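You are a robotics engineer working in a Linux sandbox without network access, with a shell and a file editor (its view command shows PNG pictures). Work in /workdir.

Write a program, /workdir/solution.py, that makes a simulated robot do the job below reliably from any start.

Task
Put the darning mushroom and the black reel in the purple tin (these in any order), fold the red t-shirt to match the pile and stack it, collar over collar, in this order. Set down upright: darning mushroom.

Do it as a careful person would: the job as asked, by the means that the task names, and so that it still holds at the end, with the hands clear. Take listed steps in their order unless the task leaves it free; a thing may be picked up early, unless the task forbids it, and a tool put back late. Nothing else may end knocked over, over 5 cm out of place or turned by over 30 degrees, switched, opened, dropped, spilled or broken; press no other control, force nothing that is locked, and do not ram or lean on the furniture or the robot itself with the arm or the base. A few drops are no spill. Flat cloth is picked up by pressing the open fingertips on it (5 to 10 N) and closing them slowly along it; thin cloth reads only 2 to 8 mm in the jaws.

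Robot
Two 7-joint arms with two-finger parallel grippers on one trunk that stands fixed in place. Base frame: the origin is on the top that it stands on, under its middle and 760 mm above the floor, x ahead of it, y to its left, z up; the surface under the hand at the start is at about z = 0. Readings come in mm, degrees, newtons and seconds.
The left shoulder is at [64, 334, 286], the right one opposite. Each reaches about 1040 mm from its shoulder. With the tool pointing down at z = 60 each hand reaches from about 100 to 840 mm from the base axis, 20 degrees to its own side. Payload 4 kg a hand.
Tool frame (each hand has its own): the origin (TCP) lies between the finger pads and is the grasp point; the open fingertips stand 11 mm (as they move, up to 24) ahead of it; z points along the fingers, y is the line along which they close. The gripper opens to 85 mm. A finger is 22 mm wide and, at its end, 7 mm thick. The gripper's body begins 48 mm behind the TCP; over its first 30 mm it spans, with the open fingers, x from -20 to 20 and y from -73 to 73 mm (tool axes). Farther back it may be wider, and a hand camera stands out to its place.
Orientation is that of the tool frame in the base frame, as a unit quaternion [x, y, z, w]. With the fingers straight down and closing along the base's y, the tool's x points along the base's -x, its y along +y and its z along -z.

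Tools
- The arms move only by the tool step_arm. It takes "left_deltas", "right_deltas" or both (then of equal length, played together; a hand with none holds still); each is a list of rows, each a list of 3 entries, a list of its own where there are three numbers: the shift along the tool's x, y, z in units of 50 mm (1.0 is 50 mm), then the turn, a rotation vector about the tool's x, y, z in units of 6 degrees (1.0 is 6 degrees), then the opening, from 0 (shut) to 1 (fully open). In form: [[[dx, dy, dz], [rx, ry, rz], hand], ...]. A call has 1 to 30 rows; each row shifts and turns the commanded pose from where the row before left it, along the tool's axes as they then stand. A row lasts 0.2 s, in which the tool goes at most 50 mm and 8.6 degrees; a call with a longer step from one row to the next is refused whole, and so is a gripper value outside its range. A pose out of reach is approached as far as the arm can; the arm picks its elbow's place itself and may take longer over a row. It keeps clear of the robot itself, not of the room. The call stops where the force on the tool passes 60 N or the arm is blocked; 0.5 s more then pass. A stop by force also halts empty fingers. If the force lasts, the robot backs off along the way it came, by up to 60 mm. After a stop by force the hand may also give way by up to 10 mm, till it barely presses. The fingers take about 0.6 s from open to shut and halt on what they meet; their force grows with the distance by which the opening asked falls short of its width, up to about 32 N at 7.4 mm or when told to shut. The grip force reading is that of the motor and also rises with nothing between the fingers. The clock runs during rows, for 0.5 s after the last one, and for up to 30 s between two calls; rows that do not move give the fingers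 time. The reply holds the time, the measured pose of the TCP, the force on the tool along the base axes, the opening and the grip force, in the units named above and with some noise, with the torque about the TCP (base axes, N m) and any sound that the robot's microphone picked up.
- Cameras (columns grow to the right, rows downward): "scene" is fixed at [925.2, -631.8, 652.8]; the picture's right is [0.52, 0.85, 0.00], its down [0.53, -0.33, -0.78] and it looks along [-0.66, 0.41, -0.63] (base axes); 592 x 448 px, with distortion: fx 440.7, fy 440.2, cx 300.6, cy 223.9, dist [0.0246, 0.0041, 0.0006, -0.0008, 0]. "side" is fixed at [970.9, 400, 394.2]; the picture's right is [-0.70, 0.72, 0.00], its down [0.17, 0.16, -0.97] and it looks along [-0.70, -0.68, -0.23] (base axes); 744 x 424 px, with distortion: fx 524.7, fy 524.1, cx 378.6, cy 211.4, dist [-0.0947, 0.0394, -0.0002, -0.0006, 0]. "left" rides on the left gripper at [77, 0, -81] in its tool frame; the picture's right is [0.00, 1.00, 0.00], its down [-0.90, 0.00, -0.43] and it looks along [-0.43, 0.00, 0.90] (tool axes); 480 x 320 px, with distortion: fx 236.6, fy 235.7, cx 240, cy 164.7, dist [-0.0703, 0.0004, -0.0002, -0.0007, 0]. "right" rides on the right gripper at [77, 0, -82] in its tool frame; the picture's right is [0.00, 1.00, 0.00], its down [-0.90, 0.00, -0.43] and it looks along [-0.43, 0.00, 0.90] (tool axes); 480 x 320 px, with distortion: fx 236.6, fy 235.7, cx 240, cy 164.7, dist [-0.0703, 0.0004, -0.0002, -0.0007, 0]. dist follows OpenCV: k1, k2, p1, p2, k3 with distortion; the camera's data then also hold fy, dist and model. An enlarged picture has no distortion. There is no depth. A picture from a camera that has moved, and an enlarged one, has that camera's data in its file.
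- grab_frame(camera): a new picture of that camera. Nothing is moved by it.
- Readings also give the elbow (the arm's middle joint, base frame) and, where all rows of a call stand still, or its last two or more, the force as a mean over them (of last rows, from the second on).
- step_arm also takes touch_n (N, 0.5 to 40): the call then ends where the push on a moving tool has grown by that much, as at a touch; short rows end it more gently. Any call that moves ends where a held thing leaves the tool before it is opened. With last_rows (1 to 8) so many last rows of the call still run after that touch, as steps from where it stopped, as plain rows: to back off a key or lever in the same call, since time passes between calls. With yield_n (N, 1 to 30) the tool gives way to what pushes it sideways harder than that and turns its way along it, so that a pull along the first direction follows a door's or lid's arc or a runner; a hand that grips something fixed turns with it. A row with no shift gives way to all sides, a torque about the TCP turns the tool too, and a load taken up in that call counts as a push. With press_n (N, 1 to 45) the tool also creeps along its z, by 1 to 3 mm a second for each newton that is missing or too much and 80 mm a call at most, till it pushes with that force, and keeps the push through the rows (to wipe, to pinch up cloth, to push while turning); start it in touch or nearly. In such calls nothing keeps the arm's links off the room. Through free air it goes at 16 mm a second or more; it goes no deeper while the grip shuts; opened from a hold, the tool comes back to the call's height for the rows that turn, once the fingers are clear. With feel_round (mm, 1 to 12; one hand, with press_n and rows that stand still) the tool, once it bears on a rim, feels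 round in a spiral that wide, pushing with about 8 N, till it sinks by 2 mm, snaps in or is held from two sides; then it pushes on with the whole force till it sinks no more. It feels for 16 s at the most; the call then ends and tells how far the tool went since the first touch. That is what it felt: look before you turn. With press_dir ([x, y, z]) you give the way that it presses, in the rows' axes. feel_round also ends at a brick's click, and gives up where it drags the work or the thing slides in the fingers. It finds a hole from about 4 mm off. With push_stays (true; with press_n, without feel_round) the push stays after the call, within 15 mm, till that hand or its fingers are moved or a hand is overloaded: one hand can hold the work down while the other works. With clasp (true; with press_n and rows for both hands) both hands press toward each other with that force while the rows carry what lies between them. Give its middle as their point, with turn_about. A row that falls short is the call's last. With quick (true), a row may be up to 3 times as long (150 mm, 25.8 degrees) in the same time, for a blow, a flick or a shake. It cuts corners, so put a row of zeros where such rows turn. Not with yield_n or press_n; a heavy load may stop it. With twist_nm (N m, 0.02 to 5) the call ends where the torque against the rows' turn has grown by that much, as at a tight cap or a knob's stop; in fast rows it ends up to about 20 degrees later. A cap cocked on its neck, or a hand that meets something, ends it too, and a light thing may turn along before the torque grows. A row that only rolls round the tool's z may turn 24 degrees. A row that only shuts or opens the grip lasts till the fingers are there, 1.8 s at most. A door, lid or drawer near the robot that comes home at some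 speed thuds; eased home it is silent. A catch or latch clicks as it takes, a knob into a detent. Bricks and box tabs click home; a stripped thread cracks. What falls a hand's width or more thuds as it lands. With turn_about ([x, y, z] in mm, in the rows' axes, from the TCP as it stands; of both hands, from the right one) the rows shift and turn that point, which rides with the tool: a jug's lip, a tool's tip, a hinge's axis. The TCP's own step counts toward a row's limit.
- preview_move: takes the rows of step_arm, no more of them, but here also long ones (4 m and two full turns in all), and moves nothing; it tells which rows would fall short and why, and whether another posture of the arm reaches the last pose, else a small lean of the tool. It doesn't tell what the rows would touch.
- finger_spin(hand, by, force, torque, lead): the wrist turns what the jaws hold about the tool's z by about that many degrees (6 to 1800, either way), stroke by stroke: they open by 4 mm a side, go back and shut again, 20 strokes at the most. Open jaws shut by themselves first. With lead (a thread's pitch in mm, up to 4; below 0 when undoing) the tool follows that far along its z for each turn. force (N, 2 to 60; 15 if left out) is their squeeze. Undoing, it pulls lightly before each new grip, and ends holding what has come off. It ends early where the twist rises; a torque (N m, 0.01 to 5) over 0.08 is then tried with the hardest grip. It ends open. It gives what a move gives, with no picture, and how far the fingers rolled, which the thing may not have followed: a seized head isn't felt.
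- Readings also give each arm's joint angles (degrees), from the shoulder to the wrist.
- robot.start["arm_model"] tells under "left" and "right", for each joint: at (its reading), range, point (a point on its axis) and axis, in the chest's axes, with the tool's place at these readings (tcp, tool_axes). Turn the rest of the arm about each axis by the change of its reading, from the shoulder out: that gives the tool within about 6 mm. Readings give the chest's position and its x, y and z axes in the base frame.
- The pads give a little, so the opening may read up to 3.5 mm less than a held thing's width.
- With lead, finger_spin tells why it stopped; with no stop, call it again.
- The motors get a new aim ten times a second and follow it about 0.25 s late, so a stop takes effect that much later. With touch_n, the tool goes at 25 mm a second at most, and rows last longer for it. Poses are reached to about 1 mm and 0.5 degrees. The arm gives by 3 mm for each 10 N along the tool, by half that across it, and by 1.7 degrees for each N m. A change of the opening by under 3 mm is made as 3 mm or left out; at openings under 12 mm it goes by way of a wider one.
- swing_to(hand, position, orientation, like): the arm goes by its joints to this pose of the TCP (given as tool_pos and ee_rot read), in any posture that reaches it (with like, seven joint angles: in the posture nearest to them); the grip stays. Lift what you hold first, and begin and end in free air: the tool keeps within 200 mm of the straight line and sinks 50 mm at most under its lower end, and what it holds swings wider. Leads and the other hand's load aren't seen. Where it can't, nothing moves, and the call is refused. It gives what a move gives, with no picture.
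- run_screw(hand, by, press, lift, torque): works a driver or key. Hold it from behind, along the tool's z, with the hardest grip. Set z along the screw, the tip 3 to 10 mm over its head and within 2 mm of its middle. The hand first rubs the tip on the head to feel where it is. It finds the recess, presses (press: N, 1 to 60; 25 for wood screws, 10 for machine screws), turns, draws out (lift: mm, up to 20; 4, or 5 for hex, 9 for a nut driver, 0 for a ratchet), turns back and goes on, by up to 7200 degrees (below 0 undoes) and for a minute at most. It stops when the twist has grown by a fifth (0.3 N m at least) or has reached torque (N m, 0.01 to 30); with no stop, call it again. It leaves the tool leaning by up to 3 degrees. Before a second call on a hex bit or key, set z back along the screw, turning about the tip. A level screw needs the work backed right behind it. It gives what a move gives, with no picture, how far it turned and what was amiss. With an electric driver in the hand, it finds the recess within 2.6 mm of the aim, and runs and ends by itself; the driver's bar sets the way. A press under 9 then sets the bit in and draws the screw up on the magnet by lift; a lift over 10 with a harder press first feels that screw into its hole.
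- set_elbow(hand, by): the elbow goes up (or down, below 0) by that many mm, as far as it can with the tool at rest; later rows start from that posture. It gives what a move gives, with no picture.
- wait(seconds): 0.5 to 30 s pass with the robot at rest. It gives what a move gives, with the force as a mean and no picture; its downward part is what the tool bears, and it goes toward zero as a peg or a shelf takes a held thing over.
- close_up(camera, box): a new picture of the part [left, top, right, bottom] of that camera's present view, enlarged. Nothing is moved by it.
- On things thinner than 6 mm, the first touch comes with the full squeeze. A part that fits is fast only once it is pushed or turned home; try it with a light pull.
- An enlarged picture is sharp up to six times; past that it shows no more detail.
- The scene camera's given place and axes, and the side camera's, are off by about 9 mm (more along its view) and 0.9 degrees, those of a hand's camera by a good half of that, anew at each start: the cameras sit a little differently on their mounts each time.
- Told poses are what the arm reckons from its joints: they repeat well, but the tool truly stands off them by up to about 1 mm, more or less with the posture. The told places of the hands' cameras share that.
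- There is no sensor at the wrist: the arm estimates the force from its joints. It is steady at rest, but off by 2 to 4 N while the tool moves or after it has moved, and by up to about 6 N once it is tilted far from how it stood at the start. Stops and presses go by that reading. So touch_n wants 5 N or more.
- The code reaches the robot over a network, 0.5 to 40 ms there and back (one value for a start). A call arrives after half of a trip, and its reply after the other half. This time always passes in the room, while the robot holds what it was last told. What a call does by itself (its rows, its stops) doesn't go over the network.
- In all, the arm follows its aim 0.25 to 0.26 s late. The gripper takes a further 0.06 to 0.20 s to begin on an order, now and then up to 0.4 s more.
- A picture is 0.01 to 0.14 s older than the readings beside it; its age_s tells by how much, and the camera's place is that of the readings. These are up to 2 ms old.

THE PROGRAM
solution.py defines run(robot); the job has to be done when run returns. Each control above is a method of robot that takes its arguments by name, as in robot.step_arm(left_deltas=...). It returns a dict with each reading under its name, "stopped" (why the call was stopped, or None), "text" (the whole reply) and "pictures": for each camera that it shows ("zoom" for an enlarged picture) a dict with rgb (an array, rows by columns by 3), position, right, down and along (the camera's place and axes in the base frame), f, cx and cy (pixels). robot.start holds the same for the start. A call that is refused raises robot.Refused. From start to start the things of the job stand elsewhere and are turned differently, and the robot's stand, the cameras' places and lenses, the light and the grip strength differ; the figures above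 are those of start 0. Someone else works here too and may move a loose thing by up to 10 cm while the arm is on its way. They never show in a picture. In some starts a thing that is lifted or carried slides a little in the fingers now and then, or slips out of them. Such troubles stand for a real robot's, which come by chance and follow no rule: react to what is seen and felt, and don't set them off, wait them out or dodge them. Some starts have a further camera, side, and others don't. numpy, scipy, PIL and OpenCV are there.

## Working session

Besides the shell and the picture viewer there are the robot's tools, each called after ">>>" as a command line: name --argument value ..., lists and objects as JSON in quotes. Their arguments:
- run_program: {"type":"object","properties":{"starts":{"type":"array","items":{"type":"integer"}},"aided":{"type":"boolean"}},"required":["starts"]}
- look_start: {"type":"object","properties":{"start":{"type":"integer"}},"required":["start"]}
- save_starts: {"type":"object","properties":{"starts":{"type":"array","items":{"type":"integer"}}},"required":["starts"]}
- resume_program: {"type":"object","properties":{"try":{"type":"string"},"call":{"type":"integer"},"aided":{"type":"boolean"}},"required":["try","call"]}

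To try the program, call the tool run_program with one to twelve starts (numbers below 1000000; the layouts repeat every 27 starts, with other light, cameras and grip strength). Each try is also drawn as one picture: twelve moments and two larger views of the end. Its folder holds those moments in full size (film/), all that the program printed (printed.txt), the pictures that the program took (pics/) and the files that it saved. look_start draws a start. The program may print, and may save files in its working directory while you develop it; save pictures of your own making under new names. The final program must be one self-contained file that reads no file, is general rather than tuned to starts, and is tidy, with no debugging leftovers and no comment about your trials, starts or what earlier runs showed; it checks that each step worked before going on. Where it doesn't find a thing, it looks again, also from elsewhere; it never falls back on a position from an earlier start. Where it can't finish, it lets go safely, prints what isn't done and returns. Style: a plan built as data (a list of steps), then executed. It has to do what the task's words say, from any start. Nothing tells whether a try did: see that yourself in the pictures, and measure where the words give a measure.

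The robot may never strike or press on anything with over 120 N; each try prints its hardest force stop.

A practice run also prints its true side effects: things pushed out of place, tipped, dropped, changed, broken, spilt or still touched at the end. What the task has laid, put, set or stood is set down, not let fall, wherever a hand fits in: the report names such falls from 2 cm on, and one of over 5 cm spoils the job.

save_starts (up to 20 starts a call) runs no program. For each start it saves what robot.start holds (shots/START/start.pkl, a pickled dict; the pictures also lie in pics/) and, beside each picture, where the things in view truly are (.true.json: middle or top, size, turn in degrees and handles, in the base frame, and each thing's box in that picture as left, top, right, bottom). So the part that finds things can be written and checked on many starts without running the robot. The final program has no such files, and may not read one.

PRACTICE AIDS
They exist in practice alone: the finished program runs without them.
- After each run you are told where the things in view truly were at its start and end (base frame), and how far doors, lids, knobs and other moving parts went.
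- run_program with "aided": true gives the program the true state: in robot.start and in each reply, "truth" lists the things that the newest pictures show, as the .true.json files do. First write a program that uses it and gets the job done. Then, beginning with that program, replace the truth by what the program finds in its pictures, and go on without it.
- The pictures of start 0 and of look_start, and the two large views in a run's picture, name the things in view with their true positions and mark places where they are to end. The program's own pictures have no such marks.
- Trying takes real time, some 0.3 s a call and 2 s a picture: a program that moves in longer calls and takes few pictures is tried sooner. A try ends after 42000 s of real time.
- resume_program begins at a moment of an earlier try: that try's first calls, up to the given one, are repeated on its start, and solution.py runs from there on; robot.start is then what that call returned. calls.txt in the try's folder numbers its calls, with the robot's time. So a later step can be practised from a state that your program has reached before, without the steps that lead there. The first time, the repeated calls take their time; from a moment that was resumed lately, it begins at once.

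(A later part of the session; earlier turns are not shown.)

```bash
cd /workdir; cat src/g_cloth*
```

```text
# ---------------------------------------------------------------- handling cloth

INSET, THIN, HELD_GAP, PINCH_HOVER, IN_TURN, MOST_PITCH = 24.0, 2.0, 0.5, 70.0, 2.5, 15.0
LEANS = np.arange(-54.0, 55, 6)


def heel(lean):
    """How far the middle of a leaning fingertip lies beside its lower corner."""
    return 10 * np.cos(np.radians(lean)) * np.clip(lean / 11, -1, 1)


@dataclass
class Hold:
    """A pinch at an edge: the inner finger comes down on the spot and the outer one sweeps the edge up to it."""
    spot: np.ndarray
    inward: np.ndarray
    ground: float = 0.0
    thickness: float = THIN
    leeway: float = 35.0
    inset: float = INSET
    least_gap: float = HELD_GAP

    @property
    def gap(self):
        return self.inset + 16

    def variants(self):
        """The hold itself and turned about its spot, each with a cost."""
        return [(2.0 * abs(way), replace(self, inward=toward(heading(self.inward) + way * self.leeway)))
                for way in (0, 1, -1)]

    def aim(self, yaw):
        side, lean = left_of(self.inward), np.radians(LEANS)
        tilts = LEANS[:, None] * side + np.degrees(np.arcsin(self.thickness / self.gap)) * self.inward
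        height = (self.ground - 0.5 + self.thickness / 2 + 10 * np.abs(np.sin(lean))
                  - (FINGERTIP - finger_length(self.gap)) * np.cos(lean))
        place = self.spot - self.gap / 2 * self.inward + heel(LEANS)[:, None] * side
        return Aim(np.c_[place, height], yaw, self.gap, tilts=tilts)

    def heights(self, pose):
        """How high the inner and the outer fingertip stand."""
        axes, half = axes_of(pose), max(pose[GAP], self.thickness) / 2
        way = np.sign(axes[:2, 1] @ self.inward)
        corners = np.array([[(x, side * (half + y), finger_length(2 * half)) for x in (-11, 11) for y in (0, 7)]
                            for side in (way, -way)])
        return tcp_of(pose)[2] + (corners @ axes[2]).min(1)

    def seated(self, pose, heights):
        """The pose pitched and raised so that its fingertips stand at these heights, the inner one at any rate."""
        pose = pose.copy()
        for _ in range(4):
            pitch, misses = pose[TILT] @ self.inward, heights - self.heights(pose)
            wanted = pitch + np.degrees((misses[0] - misses[1]) / (max(pose[GAP], self.thickness) + 7))
            pose[TILT] += (np.clip(wanted, 0, MOST_PITCH) - pitch) * self.inward
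        return moved(pose, up=heights[0] - self.heights(pose)[0])

    def closing(self, pose, share):
        """The pose part way through shutting on the inner finger, with both fingertips kept down."""
        return self.seated(moved(pose, share * (self.gap / 2 - 2) * self.inward, gap=(1 - share) * self.gap),
                           self.heights(pose))


def landing_aim(point, yaw):
    """An aim for letting go, with no finger lower than the point and little lean along the closing line."""
    ahead, sideways = (grid.ravel()[:, None] for grid in np.meshgrid(LEANS, np.arange(-24.0, 25, 8)))
    rise = 10 * np.abs(np.sin(np.radians(ahead))) + 15 * np.abs(np.sin(np.radians(sideways)))
    return Aim(point + rise * [0, 0, 1], yaw, tilts=ahead * toward(yaw) + sideways * toward(yaw + 90),
               extra=(sideways[:, 0] / 12) ** 2)


@dataclass
class Move:
    """Pinch, carry along a course of ({hand: point}, turn), and let go with a stroke that lays the edge flat.

    A hand that changes its lean twists the cloth in it; `steadiness` is the weight given to avoiding that.
    `steer` is told how far from their holds the hands have pinched, and yields courses with the stages to run.
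    """
    holds: dict
    course: list
    stroke: np.ndarray
    outcome: np.ndarray = None
    span: float = 0.0
    cost: float = 0.0
    relay: object = None
    steadiness: float = 0.0
    steer: object = None
    yaws: dict = None
    pinches: list = None
    path: list = None

    def key(self):
        return id(self.course), self.steadiness, tuple(self.yaws.values())

    def relaxed(self, price=0.0):
        """The move with less weight on steady hands."""
        return replace(self, steadiness=self.steadiness / 4, cost=self.cost + price)


def laying_profile(depth, run_up):
    """Places along and above the ground through which cloth of that depth is lowered so that it trails."""
    return ((depth + 75 + run_up, depth + 36), (depth - 25 + 0.9 * run_up, depth - 20),
            (0.6 * depth + 0.2 * run_up, 0.6 * depth), (50, 48), (0, 10))


def laying_course(holds, span, frame, side, depth, run_up, level=0.0):
    """Lifts the cloth till it hangs, and lowers it while moving, so that it trails along the frame's axis."""
    spots, profile = {hand: hold.spot for hand, hold in holds.items()}, laying_profile(depth, run_up)
    across = {hand: side * span / 2 * (1 if hand == "left" else -1) for hand in holds}
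    if len(holds) == 2:
        turn = wrap(heading(side * left_of(frame.axis)) - heading(spots["left"] - spots["right"]))
    else:
        turn = wrap(heading(frame.axis) - heading(*(hold.inward for hold in holds.values())))
    course = [({hand: np.r_[frame.at(along, across[hand]), level + height] for hand in holds}, turn)
              for along, height in profile]
    middle, top = np.mean(list(spots.values()), 0), frame.at(profile[0][0])
    lift = Frame(middle + 0.3 * (top - middle), toward(heading(side * left_of(frame.axis)) - 0.7 * turn))
    height = depth + level + 30 if level else 0.85 * depth
    return [({hand: np.r_[lift.at(side * across[hand]), height] for hand in holds}, 0.3 * turn)] + course


def folding_course(spots, landings):
    """Arcs over which the held edges turn over from these spots to their landing points."""
    course = []
    for angle in np.radians([35, 70, 110, 145, 180]):
        share, points = (1 - np.cos(angle)) / 2, {}
        for hand, spot in spots.items():
            start = np.r_[spot, 4]
            way = landings[hand] - start
            points[hand] = start + share * way + [0, 0, (6 + 0.35 * norm(way)) * np.sin(angle)]
        course.append((points, 0.0))
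    return course


def hovering(hands, poses, up=PINCH_HOVER):
    """The poses with these hands raised."""
    return {hand: moved(pose, up=up * (hand in hands)) for hand, pose in poses.items()}


class ClothHands:
    """Plans and makes moves with cloth in one hand or both."""

    def __init__(self, eyes):
        self.eyes, self.arms, self.planner = eyes, eyes.arms, eyes.planner
        self.thicknesses, self.missed, self.moves_made = [], [], 0

    def grips(self, hand, hold):
        """The best few ways for a hand to take this hold, with its camera on either side.

        Each is its whole cost, the part of it that is due to turning the hold, the hold and the yaw.
        """
        grips, bearing = [], self.planner.bearing(hand, hold.spot)
        for side in (90, -90):
            options = []
            for cost, variant in hold.variants():
                yaw = bearing + wrap(heading(variant.inward) + side - bearing)
                options.append((cost + self.planner.fit({hand: variant.aim(yaw)})[1], cost, variant, yaw))
            grips += sorted(options, key=lambda option: option[0])[:2]
        grips.sort(key=lambda grip: grip[0])
        return [grip for grip in grips if grip[0] < grips[0][0] + 4 * FEASIBLE]

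    def stage(self, move, points, turn, last):
        """Poses for one stage of a course, with the hands turned as far as they can, and the cost."""
        aims, twist = {}, 0.0
        pinches = {hand: poses[hand] for hands, poses in move.pinches for hand in hands}
        for hand, point in points.items():
            bearing, wanted = self.planner.bearing(hand, point), move.yaws[hand] + turn
            yaw = np.clip(wanted, bearing - 130, bearing + 130)
            twist += (yaw - wanted) ** 2 * ((len(points) - 0.97) / 625 + move.steadiness)
            point = point + (not move.span) * np.r_[heel(lean_of(pinches[hand])) * toward(yaw), 0]
            aim = Aim(point, yaw)
            if last:
                before, after = (landing_aim(point + share * np.r_[move.stroke, 0], yaw) for share in (0, 1))
                costs = [self.planner.options(hand, landing)[1] for landing in (before, after)]
                aim = replace(before, extra=before.extra + (costs[1] - costs[0]).clip(0))
            aims[hand] = aim.steadied(pinches[hand], move.steadiness)
        poses, cost = self.planner.fit(aims)
        return poses, cost + twist

    def trace(self, move, bound=np.inf):
        """Poses along a move's course and their worst cost; gives up once that passes the bound."""
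        path, worst = [], 0.0
        for points, turn in reversed(move.course):
            if worst < bound:
                poses, cost = self.stage(move, points, turn, not path)
                path, worst = [poses] + path, max(worst, cost)
        return path, worst

    def pinch_aim(self, move, hand):
        """The aim for a hold, which favours the leans that the hand can still have where it lets go."""
        aim, (points, turn) = move.holds[hand].aim(move.yaws[hand]), move.course[-1]
        landing = landing_aim(points[hand], move.yaws[hand] + turn)
        changes = aim.leans()[:, None] - landing.leans()
        costs = (self.planner.options(hand, landing)[1] + move.steadiness * changes ** 2).min(1)
        return replace(aim, extra=costs - costs.min())

    def pinches(self, move):
        """The cost and the list of (hands, poses) for taking the holds at once or, where it is tight, in turn."""
        holds, aims = move.holds, {hand: self.pinch_aim(move, hand) for hand in move.holds}
        poses, cost = self.planner.fit(aims)
        options = [(cost, [(list(holds), poses)])]
        for one, two in itertools.permutations(holds, 2) if cost > IN_TURN + 1 else ():
            waiting = Aim(np.r_[holds[two].spot, holds[two].ground + PINCH_HOVER + 20], move.yaws[two], holds[two].gap)
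            first, first_cost = self.planner.fit({one: aims[one], two: waiting})
            place = first[one][:2] + holds[one].gap / 2 * holds[one].inward
            holding = Aim(np.r_[place, holds[one].ground + 26], move.yaws[one])
            second, cost = self.planner.fit({two: aims[two], one: holding.steadied(first[one], move.steadiness / 4)})
            options.append((IN_TURN + first_cost + cost, [([one], first), ([two], second)]))
        return min(options, key=lambda option: option[0])

    def plan(self, move, bound, barred):
        """The move with the cheapest hand poses filled in, or None if it costs more than the bound."""
        best = None
        base = move.cost + 8 * sum(norm(hold.spot - spot) < 30 for hold in move.holds.values() for spot in self.missed)
        for grips in itertools.product(*(self.grips(hand, hold) for hand, hold in move.holds.items())):
            alone, turning, holds, yaws = (dict(zip(move.holds, values)) for values in zip(*grips))
            option = replace(move, holds=holds, yaws=yaws)
            if base + sum(alone.values()) < bound and option.key() not in barred:
                cost, option.pinches = self.pinches(option)
                cost += base + sum(turning.values())
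                option.path, worst = self.trace(option, bound - cost)
                if cost + worst < bound:
                    bound = option.cost = cost + worst
                    best = option
        return best

    def choose(self, moves, limit=3 * FEASIBLE, barred=()):
        """The cheapest of these moves, or None if all of them cost more than the limit."""
        best = None
        for move in sorted(moves, key=lambda move: move.cost):
            bound = best.cost if best else limit
            if move.cost < bound:
                best = self.plan(move, bound, barred) or best
        return best

    def get_ready(self, move):
        """Brings the hands over the holds; tells whether the arms can make the whole move from there."""
        way = [poses for hands, pinch in move.pinches for poses in (hovering(hands, pinch), pinch)] + move.path
        try:
            self.arms.travel(way[0], way[1:])
        except Shortfall:
            return False
        return self.arms.can_follow(way[1:2] + self.planner.ease({**self.arms.pose, **way[1]}, way[2:]))

    def make(self, moves, cloth, limit):
        """Makes the cheapest of these moves that the arms can follow, and gives it; None if there is none."""
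        moves, barred = list(moves), []
        moves += [move.relaxed(FEASIBLE) for move in moves if move.steadiness]
        while len(barred) < 6:
            move = self.choose(moves, limit, barred)
            if move is None:
                break
            if self.get_ready(move):
                self.perform(move, cloth)
                return move
            barred.append(move.key())
        return None

    def find_edge(self, hands, edge, z, reach):
        """How far an edge lies from these points, by a close look from the hands; None if it is not within reach."""
        sheet = Sheet(edge.mean(0), np.ptp(edge, axis=0).max() / 2 + reach + 40, 1.0)
        pictures = [self.eyes.view(hand).from_above(sheet, z) for hand in hands]
        red = opened(np.all([is_red(rgb) | ~seen for rgb, seen in pictures], 0), 1)
        unseen = np.all([~seen for _, seen in pictures], 0)
        nearest = ndimage.distance_transform_edt(unseen, return_distances=False, return_indices=True)
        distance = sheet.distance(red[tuple(nearest)])
        shifts = np.array(list(itertools.product(np.arange(-reach, reach + 1), repeat=2)))
        misfit = np.abs(sheet.read(distance, edge + shifts[:, None])).clip(0, 10).mean(1)
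        return shifts[(misfit + 1.9 * norm(shifts) / reach).argmin()] if misfit.min() < 8.5 else None

    def correction(self, hand, hold, cloth):
        """How far a hold lies from where it was seen before."""
        distances = norm(cloth.outline - (hold.spot - hold.inset * hold.inward))
        shift = self.find_edge([hand], cloth.outline[distances < max(38, distances.min() + 10)], hold.ground + 6, 24.0)
        if shift is None:
            raise Trouble("the cloth is not where it was seen")
        return shift

    def check_holds(self, hands):
        if any(self.arms.gap(hand) < HELD_GAP for hand in hands):
            raise Trouble("the cloth is not in the fingers")

    def press_on(self, holds, poses, force):
        """Touches down with the inner fingers and then with the outer ones; gives poses in which both press."""
        arms, steep, inner = self.arms, {}, {}
        arms.come_down({hand: hold.seated(poses[hand], np.full(2, hold.ground - 2)) for hand, hold in holds.items()})
        for hand, hold in holds.items():
            inner[hand] = hold.heights(arms.now(hand))[0]
            outer = max(hold.ground, inner[hand] - hold.thickness - 5)
            steep[hand] = hold.seated(poses[hand], np.array([inner[hand] + 3, outer]))
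        arms.move(hovering(steep, steep, 2), hovering(steep, steep, -3.5), rows=2)
        return {hand: hold.seated(poses[hand], np.r_[inner[hand], hold.heights(arms.now(hand))[1]] - GIVE * force)
                for hand, hold in holds.items()}

    def pinch(self, holds, poses, cloth):
        """Presses the open fingertips on the cloth and closes them along it; a hand with too little tries again."""
        arms = self.arms
        poses = {hand: moved(poses[hand], self.correction(hand, hold, cloth)) for hand, hold in holds.items()}
        arms.move(hovering(poses, poses, 55), hovering(poses, poses, 32))
        for force, enough in ((10, 1.0), (14, 1.0), (18, 0.5)):
            pressed = self.press_on({hand: holds[hand] for hand in poses}, poses, force)
            shares = np.linspace(0, 1, 1 + int(max(hold.gap for hold in holds.values()) / 5))
            arms.move(*({hand: holds[hand].closing(pose, share) for hand, pose in pressed.items()} for share in shares))
            poses = {hand: moved(pose, 5 * holds[hand].inward) for hand, pose in poses.items()
                     if arms.gap(hand) < max(HELD_GAP, enough * holds[hand].least_gap)}
            if not poses:
                return
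            arms.shift(poses, gap=18)
            arms.move(hovering(poses, poses, 14), rows=2)
        self.missed += [holds[hand].spot for hand in poses]
        raise Trouble("the cloth does not come into the fingers")

    def stretch(self, span):
        """Raises the two holds and draws them apart to this span, or till the cloth is taut; gives the span."""
        arms = self.arms
        height = max(pose[2] for pose in arms.pose.values()) + 80
        arms.carry([self.planner.fit({hand: Aim(np.r_[pose[:2], height], pose[YAW], liked=pose[TILT])
                                      for hand, pose in arms.pose.items()})[0]])
        line = arms.pose["left"][:2] - arms.pose["right"][:2]
        if span < norm(line) + 6:
            return norm(line)
        widening = unit(line) * (span - norm(line)) / 2
        slack = arms.move(self.planner.fit({
            hand: Aim(pose[:3] + np.r_[widening * way, 0], pose[YAW], liked=pose[TILT])
            for (hand, pose), way in zip(arms.pose.items(), (1, -1))})[0], step=5, touch_n=5)
        self.check_holds(HANDS)
        return norm(arms.pose["left"][:2] - arms.pose["right"][:2]) - (0 if slack else 10)

    def narrowed(self, move, span):
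        """The path for a held line of another length, with the change shared as suits the arms best."""
        options = []
        for share in (0.5, 0.0, 1.0):
            course = []
            for points, turn in move.course:
                change = unit(points["right"] - points["left"]) * (move.span - span)
                course.append(({"left": points["left"] + share * change,
                                "right": points["right"] - (1 - share) * change}, turn))
            path, cost = self.trace(replace(move, course=course))
            options.append((cost + abs(share - 0.5) * abs(move.span - span) / 20, path))
        return min(options, key=lambda option: option[0])[1]

    def perform(self, move, cloth):
        arms, places = self.arms, {}
        for hands, poses in move.pinches:
            if places:
                holding = {hand: np.r_[place, poses[hand][2:]] for hand, place in places.items()}
                arms.carry([hovering(hands, {**poses, **holding})])
            self.pinch({hand: move.holds[hand] for hand in hands}, poses, cloth)
            places.update({hand: arms.pose[hand][:2] for hand in hands})
        self.thicknesses, self.missed = [arms.gap(hand) for hand in move.holds], []
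        self.moves_made += 1
        if move.steer:
            for course, stages in move.steer(np.array([places[hand] - move.holds[hand].spot for hand in HANDS])):
                arms.carry(self.trace(replace(move, course=course))[0][stages])
        else:
            arms.carry(self.narrowed(move, self.stretch(move.span)) if move.span else move.path)
        self.check_holds(move.holds)
        self.let_go(move.holds, move.stroke)

    def let_go(self, hands, stroke):
        """Opens the jaws, tips the standing edge over with one finger and presses it down."""
        steps = ((0, 0, 18), (0, 0, 30), (0, 1, 30), (0.1, 4, 30), (0.4, 6, 30), (0.72, 2, 30), (0.95, -5, 30),
                 (1, -9, 30), (1, -9, 30), (1, 20, 30), (1, 66, 30))
        self.arms.move(*({hand: moved(self.arms.pose[hand], share * stroke, up, gap) for hand in hands}
                         for share, up, gap in steps))
```

```bash
cd /workdir; cat src/h_spread*
```

```text
# ---------------------------------------------------------------- spreading the shirt

FURTHER_MOVE, PLEATS, STROKE, RUN_UP, MOST_RELAYS, MOST_MOVES = 5.0, 20.0, 34.0, 100.0, 9, 46
RELAY_PAIRS = [(a, b) for a, b in itertools.permutations(CORNERS, 2) if a[0] == b[0] or a[1] == b[1]]

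# The ground that the laid cloth covers, behind and beside the held line.
LINE_SHAPE = mirrored([(-30, 0), (120, 55), (250, 70), (390, 70), (505, 30)])
LONG_SHAPE = mirrored([(-15, 0), (-15, 120), (0, 255), (110, 240), (220, 200), (330, 155), (330, 0)])
DEEP_SHAPE = mirrored([(-20, 60), (-10, 170), (120, 200), (250, 235), (350, 220), (430, 170), (430, 0)])
FLAT_SHAPE = np.r_[PATTERN, mirrored([(0, 50), (0, 105), (85, 158), (170, 158)])]


def corner_grip(corner, pair):
    """The way from a corner of a held pair to its pinch, and the pinch's inward direction, in the shirt's frame."""
    name, side = corner
    if name == "cuff":
        return INSET * CORNER_INWARD[corner], CORNER_INWARD[corner]
    if pair[0][0] == pair[1][0]:
        return np.array([INSET, -18.0 * side]), np.array([1.0, 0.0])
    return np.array([18.0, -INSET * side]), np.array([0.0, -side])


def spots_of(pair, face):
    """Where two corners are pinched, in the frame of a shirt that lies face down (1) or face up (-1)."""
    return [(CORNERS[corner] + corner_grip(corner, pair)[0]) * [1, face] for corner in pair]


class Relay:
    """Laying the shirt flat by two of its corners, with a given face down."""

    def __init__(self, pair, face):
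        self.pair, self.face = pair, face
        self.kind = pair[0][0] if pair[0][0] == pair[1][0] else "side"
        self.finishes = face == 1 and self.kind == "hem"
        left, right = spots_of(pair, face)
        middle, trailing = (left + right) / 2, left_of(unit(right - left))
        self.side = np.sign(trailing @ (SHIRT_MIDDLE - middle))
        self.held = Frame(middle, self.side * trailing)
        self.span, self.shape = norm(left - right), self.held.local(FLAT_SHAPE)

    def leaves_smooth(self, smooth):
        """Hanging from the cuffs shakes pleats out, hanging from the hem keeps them, and from a side makes them."""
        return self.kind == "cuff" or self.kind == "hem" and smooth

    def result(self, frames):
        """The shirt's frames after it has been laid from these frames of the held line."""
        origin, ahead = (frames.at(*self.held.local(np.array(point))) for point in ((0.0, 0.0), (1.0, 0.0)))
        return Frame(origin, ahead - origin)


class Placer:
    """Finds where on the desk the shirt can be laid so that the next moves are in reach."""

    def __init__(self, desk, hands):
        self.desk, self.hands, self.planner = desk, hands, hands.planner
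        self.relays = [Relay(pair, face) for pair in RELAY_PAIRS for face in (1, -1)]
        axes = toward(np.arange(0.0, 360, 10))
        self.frames = Frame(np.repeat(desk.places, len(axes), 0), np.tile(axes, (len(desk.places), 1)))
        self.samples = []
        self.sample_folds()
        self.least_cost = min(cost + self.side_cost(frame) for cost, frame in self.samples)
        self.rankings = self.rank_relays()

    @staticmethod
    def spaced(frames, cost, count, distance, angle):
        """The cheapest frames, with their costs, that differ by that distance or that angle."""
        cost, chosen = cost.copy(), []
        while len(chosen) < count and cost.min() < np.inf:
            best = Frame(frames.origin[cost.argmin()], frames.axis[cost.argmin()])
            chosen.append((cost.min(), best))
            cost[(norm(frames.origin - best.origin) < distance) & (frames.axis @ best.axis > toward(angle)[0])] = np.inf
        return chosen

    def layings(self, hands, span, side, shape, overhang, run_up=0.0):
        """The better frames for the held line, with cloth of this shape trailing along their axes, and their costs."""
        frames, depth = self.frames, shape[:, 0].max()

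        def reach(along, z):
            if len(hands) == 1:
                return self.planner.reach(hands[0], frames.at(along), z)
            return self.planner.reach_of_both(frames.at(along, side * span / 2), frames.at(along, -side * span / 2), z)

        cost = np.maximum(reach(0, 0), reach(*laying_profile(depth, run_up)[0]))
        keep = np.argsort(cost + self.desk.crowding(frames.at(depth * 0.9), 40))[:len(cost) // 5]
        frames, cost = Frame(frames.origin[keep], frames.axis[keep]), cost[keep]
        cost += np.max([self.desk.crowding(frames.at(u, v), overhang) for u, v in shape], 0)
        cost += 0.3 * np.max([self.desk.crowding(frames.at(u + 40 + 0.5 * run_up, v), 250)
                              for u, v in shape if u > depth / 2], 0)
        return frames, cost

    def rank(self, hands, span, side, shape, afterwards, overhang):
        frames, cost = self.layings(hands, span, side, shape, overhang)
        return self.spaced(frames, cost + afterwards(frames), 3, 70, 18)

    def side_cost(self, frames):
        """A cost for folding in the sides of a shirt that lies in these frames."""
        return np.max([self.planner.reach_of_either(frames.at(u, side * v))
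                       + self.desk.crowding(frames.at(u, side * v), -5)
                       for side in (1, -1) for u, v in ((-20, 80), (10, 150), (325, 225), (440, 70))], 0)

    def ending(self, frame):
        """The cost of folding a shirt in this frame in half and of stacking it, and how far to pull it for that."""
        before, after = ([(along, SHOULDER_HOLD), (along, -SHOULDER_HOLD)] for along in (NECK[0] - 6, -PAST_HEM))
        best = 5 * FEASIBLE, 0.0
        for pull, price in PULLS:
            swept = corners_of(Frame(frame.at(NECK[0] - 60 + pull / 2), frame.axis), pull, 190)
            price += self.desk.crowding(swept, 250).max()
            halving = self.hands.choose([halving_move(frame, before, 0, pull).relaxed(price)], best[0])
            stacking = halving and self.hands.choose([stack_move(
                Frame(frame.at(pull), frame.axis), after, -PAST_HEM - 6, 193, self.desk).relaxed(price)], best[0])
            if stacking:
                best = max(halving.cost, stacking.cost), pull
        return best

    def sample_folds(self):
        """Rates the last moves in frames all over the desk, and then more densely among the better ones."""
        frames = self.frames
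        ends = [self.planner.reach_of_both(frames.at(u, SHOULDER_HOLD), frames.at(u, -SHOULDER_HOLD))
                for u in (120, 400)]
        turn = np.abs(wrap(heading(frames.axis) - heading(self.desk.pile.axis)))
        cost = self.side_cost(frames) + np.max(ends, 0) + over(turn - 60, 15)
        for count, distance, angle in ((60, 45, 15), (30, 30, 8), (20, 20, 8)):
            chosen = self.spaced(frames, cost, count, distance, angle)
            self.samples += [(self.ending(frame)[0], frame) for _, frame in chosen]
            cost = self.folding_cost(frames)

    def folding_cost(self, frames):
        """A cost for folding and stacking a shirt that lies face down in these frames, from the samples around."""
        weights = np.array([np.exp(-(norm(frames.origin - frame.origin) / 30) ** 2
                                   - (norm(frames.axis - frame.axis) / 0.2) ** 2) for _, frame in self.samples])
        costs = np.array([cost for cost, _ in self.samples])
        return self.side_cost(frames) + (costs @ weights + 0.03 * 5 * FEASIBLE) / (weights.sum(0) + 0.03)

    def rank_relays(self):
        """The best frames for each relay of a smooth or a pleated shirt, rated with all the moves that must follow."""
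        layings, picks, costs = {}, {}, {}
        for relay in self.relays:
            layings[relay] = frames, cost = self.layings(HANDS, relay.span, relay.side, relay.shape, -10, RUN_UP)
            result = relay.result(frames)
            picks[relay] = {pair: self.planner.reach_of_both(*(result.at(*spot) for spot in spots_of(pair, relay.face)))
                            for pair in RELAY_PAIRS}
            costs[relay, True] = cost + (self.folding_cost(result) if relay.finishes else np.inf)
            costs[relay, False] = costs[relay, True] + PLEATS
        for _ in range(4):
            least = {key: cost.min() for key, cost in costs.items()}
            for relay, smooth in costs:
                onward = np.min([picks[relay][other.pair] + least[other, relay.leaves_smooth(smooth)]
                                 for other in self.relays], 0)
                costs[relay, smooth] = np.minimum(costs[relay, smooth], layings[relay][1] + FURTHER_MOVE + onward)
        least = {smooth: min(costs[relay, smooth].min() for relay in self.relays) for smooth in (True, False)}
        return {(relay, smooth): self.spaced(layings[relay][0], cost - least[smooth], 4, 70, 18)
                for (relay, smooth), cost in costs.items()}

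    def line_frames(self, hand):
        def afterwards(frames):
            ends = frames.at(0), frames.at(460)
            return np.minimum(self.planner.reach_of_both(*ends), self.planner.reach_of_both(*ends[::-1]))
        if hand not in self.rankings:
            self.rankings[hand] = self.rank([hand], 0, 1, LINE_SHAPE, afterwards, -45)
        return self.rankings[hand]

    def sheet_frames(self, span, side, shape):
        def afterwards(frames):
            far = shape[:, 0].max() - 30
            return 0.4 * self.planner.reach_of_both(frames.at(far, side * 150), frames.at(far, -side * 150))
        if (span, side) not in self.rankings:
            self.rankings[span, side] = self.rank(HANDS, span, side, shape, afterwards, -30)
        return self.rankings[span, side]


class Spreader:
    """Turns the heap into a flat shirt, face down, one looked-at move after the other."""

    def __init__(self, shirt):
        self.shirt, self.desk, self.hands = shirt, shirt.desk, shirt.hands
        self.placer = Placer(shirt.desk, shirt.hands)
        self.last, self.blind_lays, self.doubts, self.tried = None, 0, 0, []

    def laying(self, holds, span, side, shape, ranking, extra, relay=None):
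        for cost, frame in ranking:
            course = laying_course(holds, span, frame, side, shape[:, 0].max(), RUN_UP if relay else 0)
            lift, top = (np.array(list(points.values()))[:, :2] for points, _ in course[:2])
            sweep = self.desk.crowding(np.r_[lift, (lift + top) / 2], 200).max()
            yield Move(holds, course, -STROKE * frame.axis, np.array([frame.at(u, v) for u, v in shape]), span,
                       0.7 * cost + extra + 0.3 * sweep, relay)

    def hold_at(self, tip):
        spot = tip.point + INSET * tip.inward
        return Hold(spot, tip.inward, self.desk.level(spot))

    def usable(self, *tips):
        """Whether one hand can pinch this tip, or the left and the right hand these two."""
        return all(self.desk.overhang(tip.point) < 5 for tip in tips) and (
            len(tips) == 1 or self.hands.planner.reach_of_both(*(tip.point for tip in tips)) < 14)

    def drags(self, cloth):
        """Hanging the shirt from one tip and drawing it out into a line."""
        tips = [tip for tip in cloth.tips() if self.usable(tip)][:4]
        if len(tips) < 2:
            others = (cloth.tip_at(point) for point in cloth.outline[::len(cloth.outline) // 6])
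            tips += filter(self.usable, others)
        for tip, hand in itertools.product(tips, HANDS):
            yield from self.laying({hand: self.hold_at(tip)}, 0, 1, LINE_SHAPE, self.placer.line_frames(hand),
                                   40 * (tip.share - 0.2) + 0.5)

    def stretches(self, tips, extra):
        """Stretching the shirt between two tips, whichever corners they may be."""
        span, shape = (470, LONG_SHAPE) if norm(tips[0].point - tips[1].point) > 345 else (290, DEEP_SHAPE)
        for order, side in itertools.product(itertools.permutations(tips), (1, -1)):
            if self.usable(*order):
                holds = {hand: self.hold_at(tip) for hand, tip in zip(HANDS, order)}
                yield from self.laying(holds, span, side, shape, self.placer.sheet_frames(span, side, shape), extra)

    def untanglings(self, cloth):
        """The two ends of a line; after a stretch, the tip that hung lowest and one of those that were held."""
        tips = cloth.tips()
        if self.last is None or len(tips) < 2 or self.blind_lays >= 3:
            return
        held = [pose[:2] for pose in self.last.path[-1].values()]
        near = [min(tips, key=lambda tip: norm(tip.point - spot) + 150 * tip.share) for spot in held]
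        if len(held) == 1:
            far = max(tips, key=lambda tip: norm(tip.point - held[0]) - 200 * tip.share)
        else:
            line = Frame(held[0], unit(held[1] - held[0]))
            far = max(tips, key=lambda tip: abs(line.local(tip.point)[1]) - 500 * tip.share)
        for tip, thickness in zip(near, self.hands.thicknesses):
            if norm(tip.point - far.point) > (300 if len(held) == 1 else 170):
                yield from self.stretches((tip, far), 15 * tip.share + 0.8 * thickness - 7)

    def relayings(self, cloth, lie, frame, face):
        """Laying the shirt flat by two neighbouring corners that are in sight."""
        corners = cloth.corners(lie, frame)
        smooth = lie.level if lie.folded else cloth.roughness(frame) < self.tolerance()
        for relay in self.placer.relays:
            pair = [(name, side * face) for name, side in relay.pair]
            if all(corner in corners for corner in pair) and self.usable(*(corners[corner] for corner in pair)):
                repeats = len(list(itertools.takewhile(relay.kind.__eq__, reversed(self.tried))))
                holds, doubt = {}, (2.0 if smooth and relay.kind == "hem" else 8.0) * repeats
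                for hand, corner in zip(HANDS, pair):
                    tip, (offset, inward) = corners[corner], map(frame.turned, corner_grip(corner, pair))
                    holds[hand] = self.hold_at(tip)
                    if corner[0] == "hem" and cloth.distance(tip.point + offset) < -9:
                        holds[hand] = replace(holds[hand], spot=tip.point + offset, inward=inward)
                    doubt += over(norm(tip.point - frame.at(*CORNERS[corner])) - 15, 20)
                yield from self.laying(holds, relay.span + 12, relay.side, relay.shape,
                                       self.placer.rankings[relay, smooth], doubt, relay)

    def tolerance(self):
        return 0.9 + 0.1 * min(self.doubts, 5)

    def can_be_folded(self, cloth, frame):
        """Whether the shirt lies smooth and in reach; each refusal makes the next verdict milder."""
        cost = self.placer.side_cost(frame) + self.placer.ending(frame)[0]
        good = max(cloth.roughness(frame), cost / (self.placer.least_cost + 2 * FEASIBLE)) < self.tolerance()
        self.doubts += not good
        return good

    def spread(self):
        """Gives the frame of the flat shirt."""
        self.last = None
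        while self.hands.moves_made < MOST_MOVES:
            cloth, move = self.shirt.look(), None
            lie, frame = cloth.recognise()
            if lie:
                face = self.last.relay.face if lie.folded and self.last and self.last.relay else 1
                if cloth.distance(frame.at(NAPE[0] - 30)) < 0 and self.shirt.shows_front(frame):
                    face = -1
                if face == 1 and not lie.folded and self.can_be_folded(cloth, frame):
                    self.tried = []
                    return frame
            untanglings, self.last = list(self.untanglings(cloth)), None
            if lie and len(self.tried) < MOST_RELAYS:
                move = self.shirt.handle(self.relayings(cloth, lie, frame, face), cloth, 6 * FEASIBLE)
                self.tried += [move.relay.kind] if move else []
            if move is None:
                move = self.shirt.handle(untanglings, cloth, 3 * FEASIBLE)
                self.blind_lays += 1
            if move is None:
                move, self.blind_lays, self.tried = self.shirt.handle(self.drags(cloth), cloth, 8 * FEASIBLE), 0, []
            if move is None:
                raise Trouble("the shirt lies out of reach")
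            self.last = move
        raise Trouble("the shirt does not come to lie flat")
```

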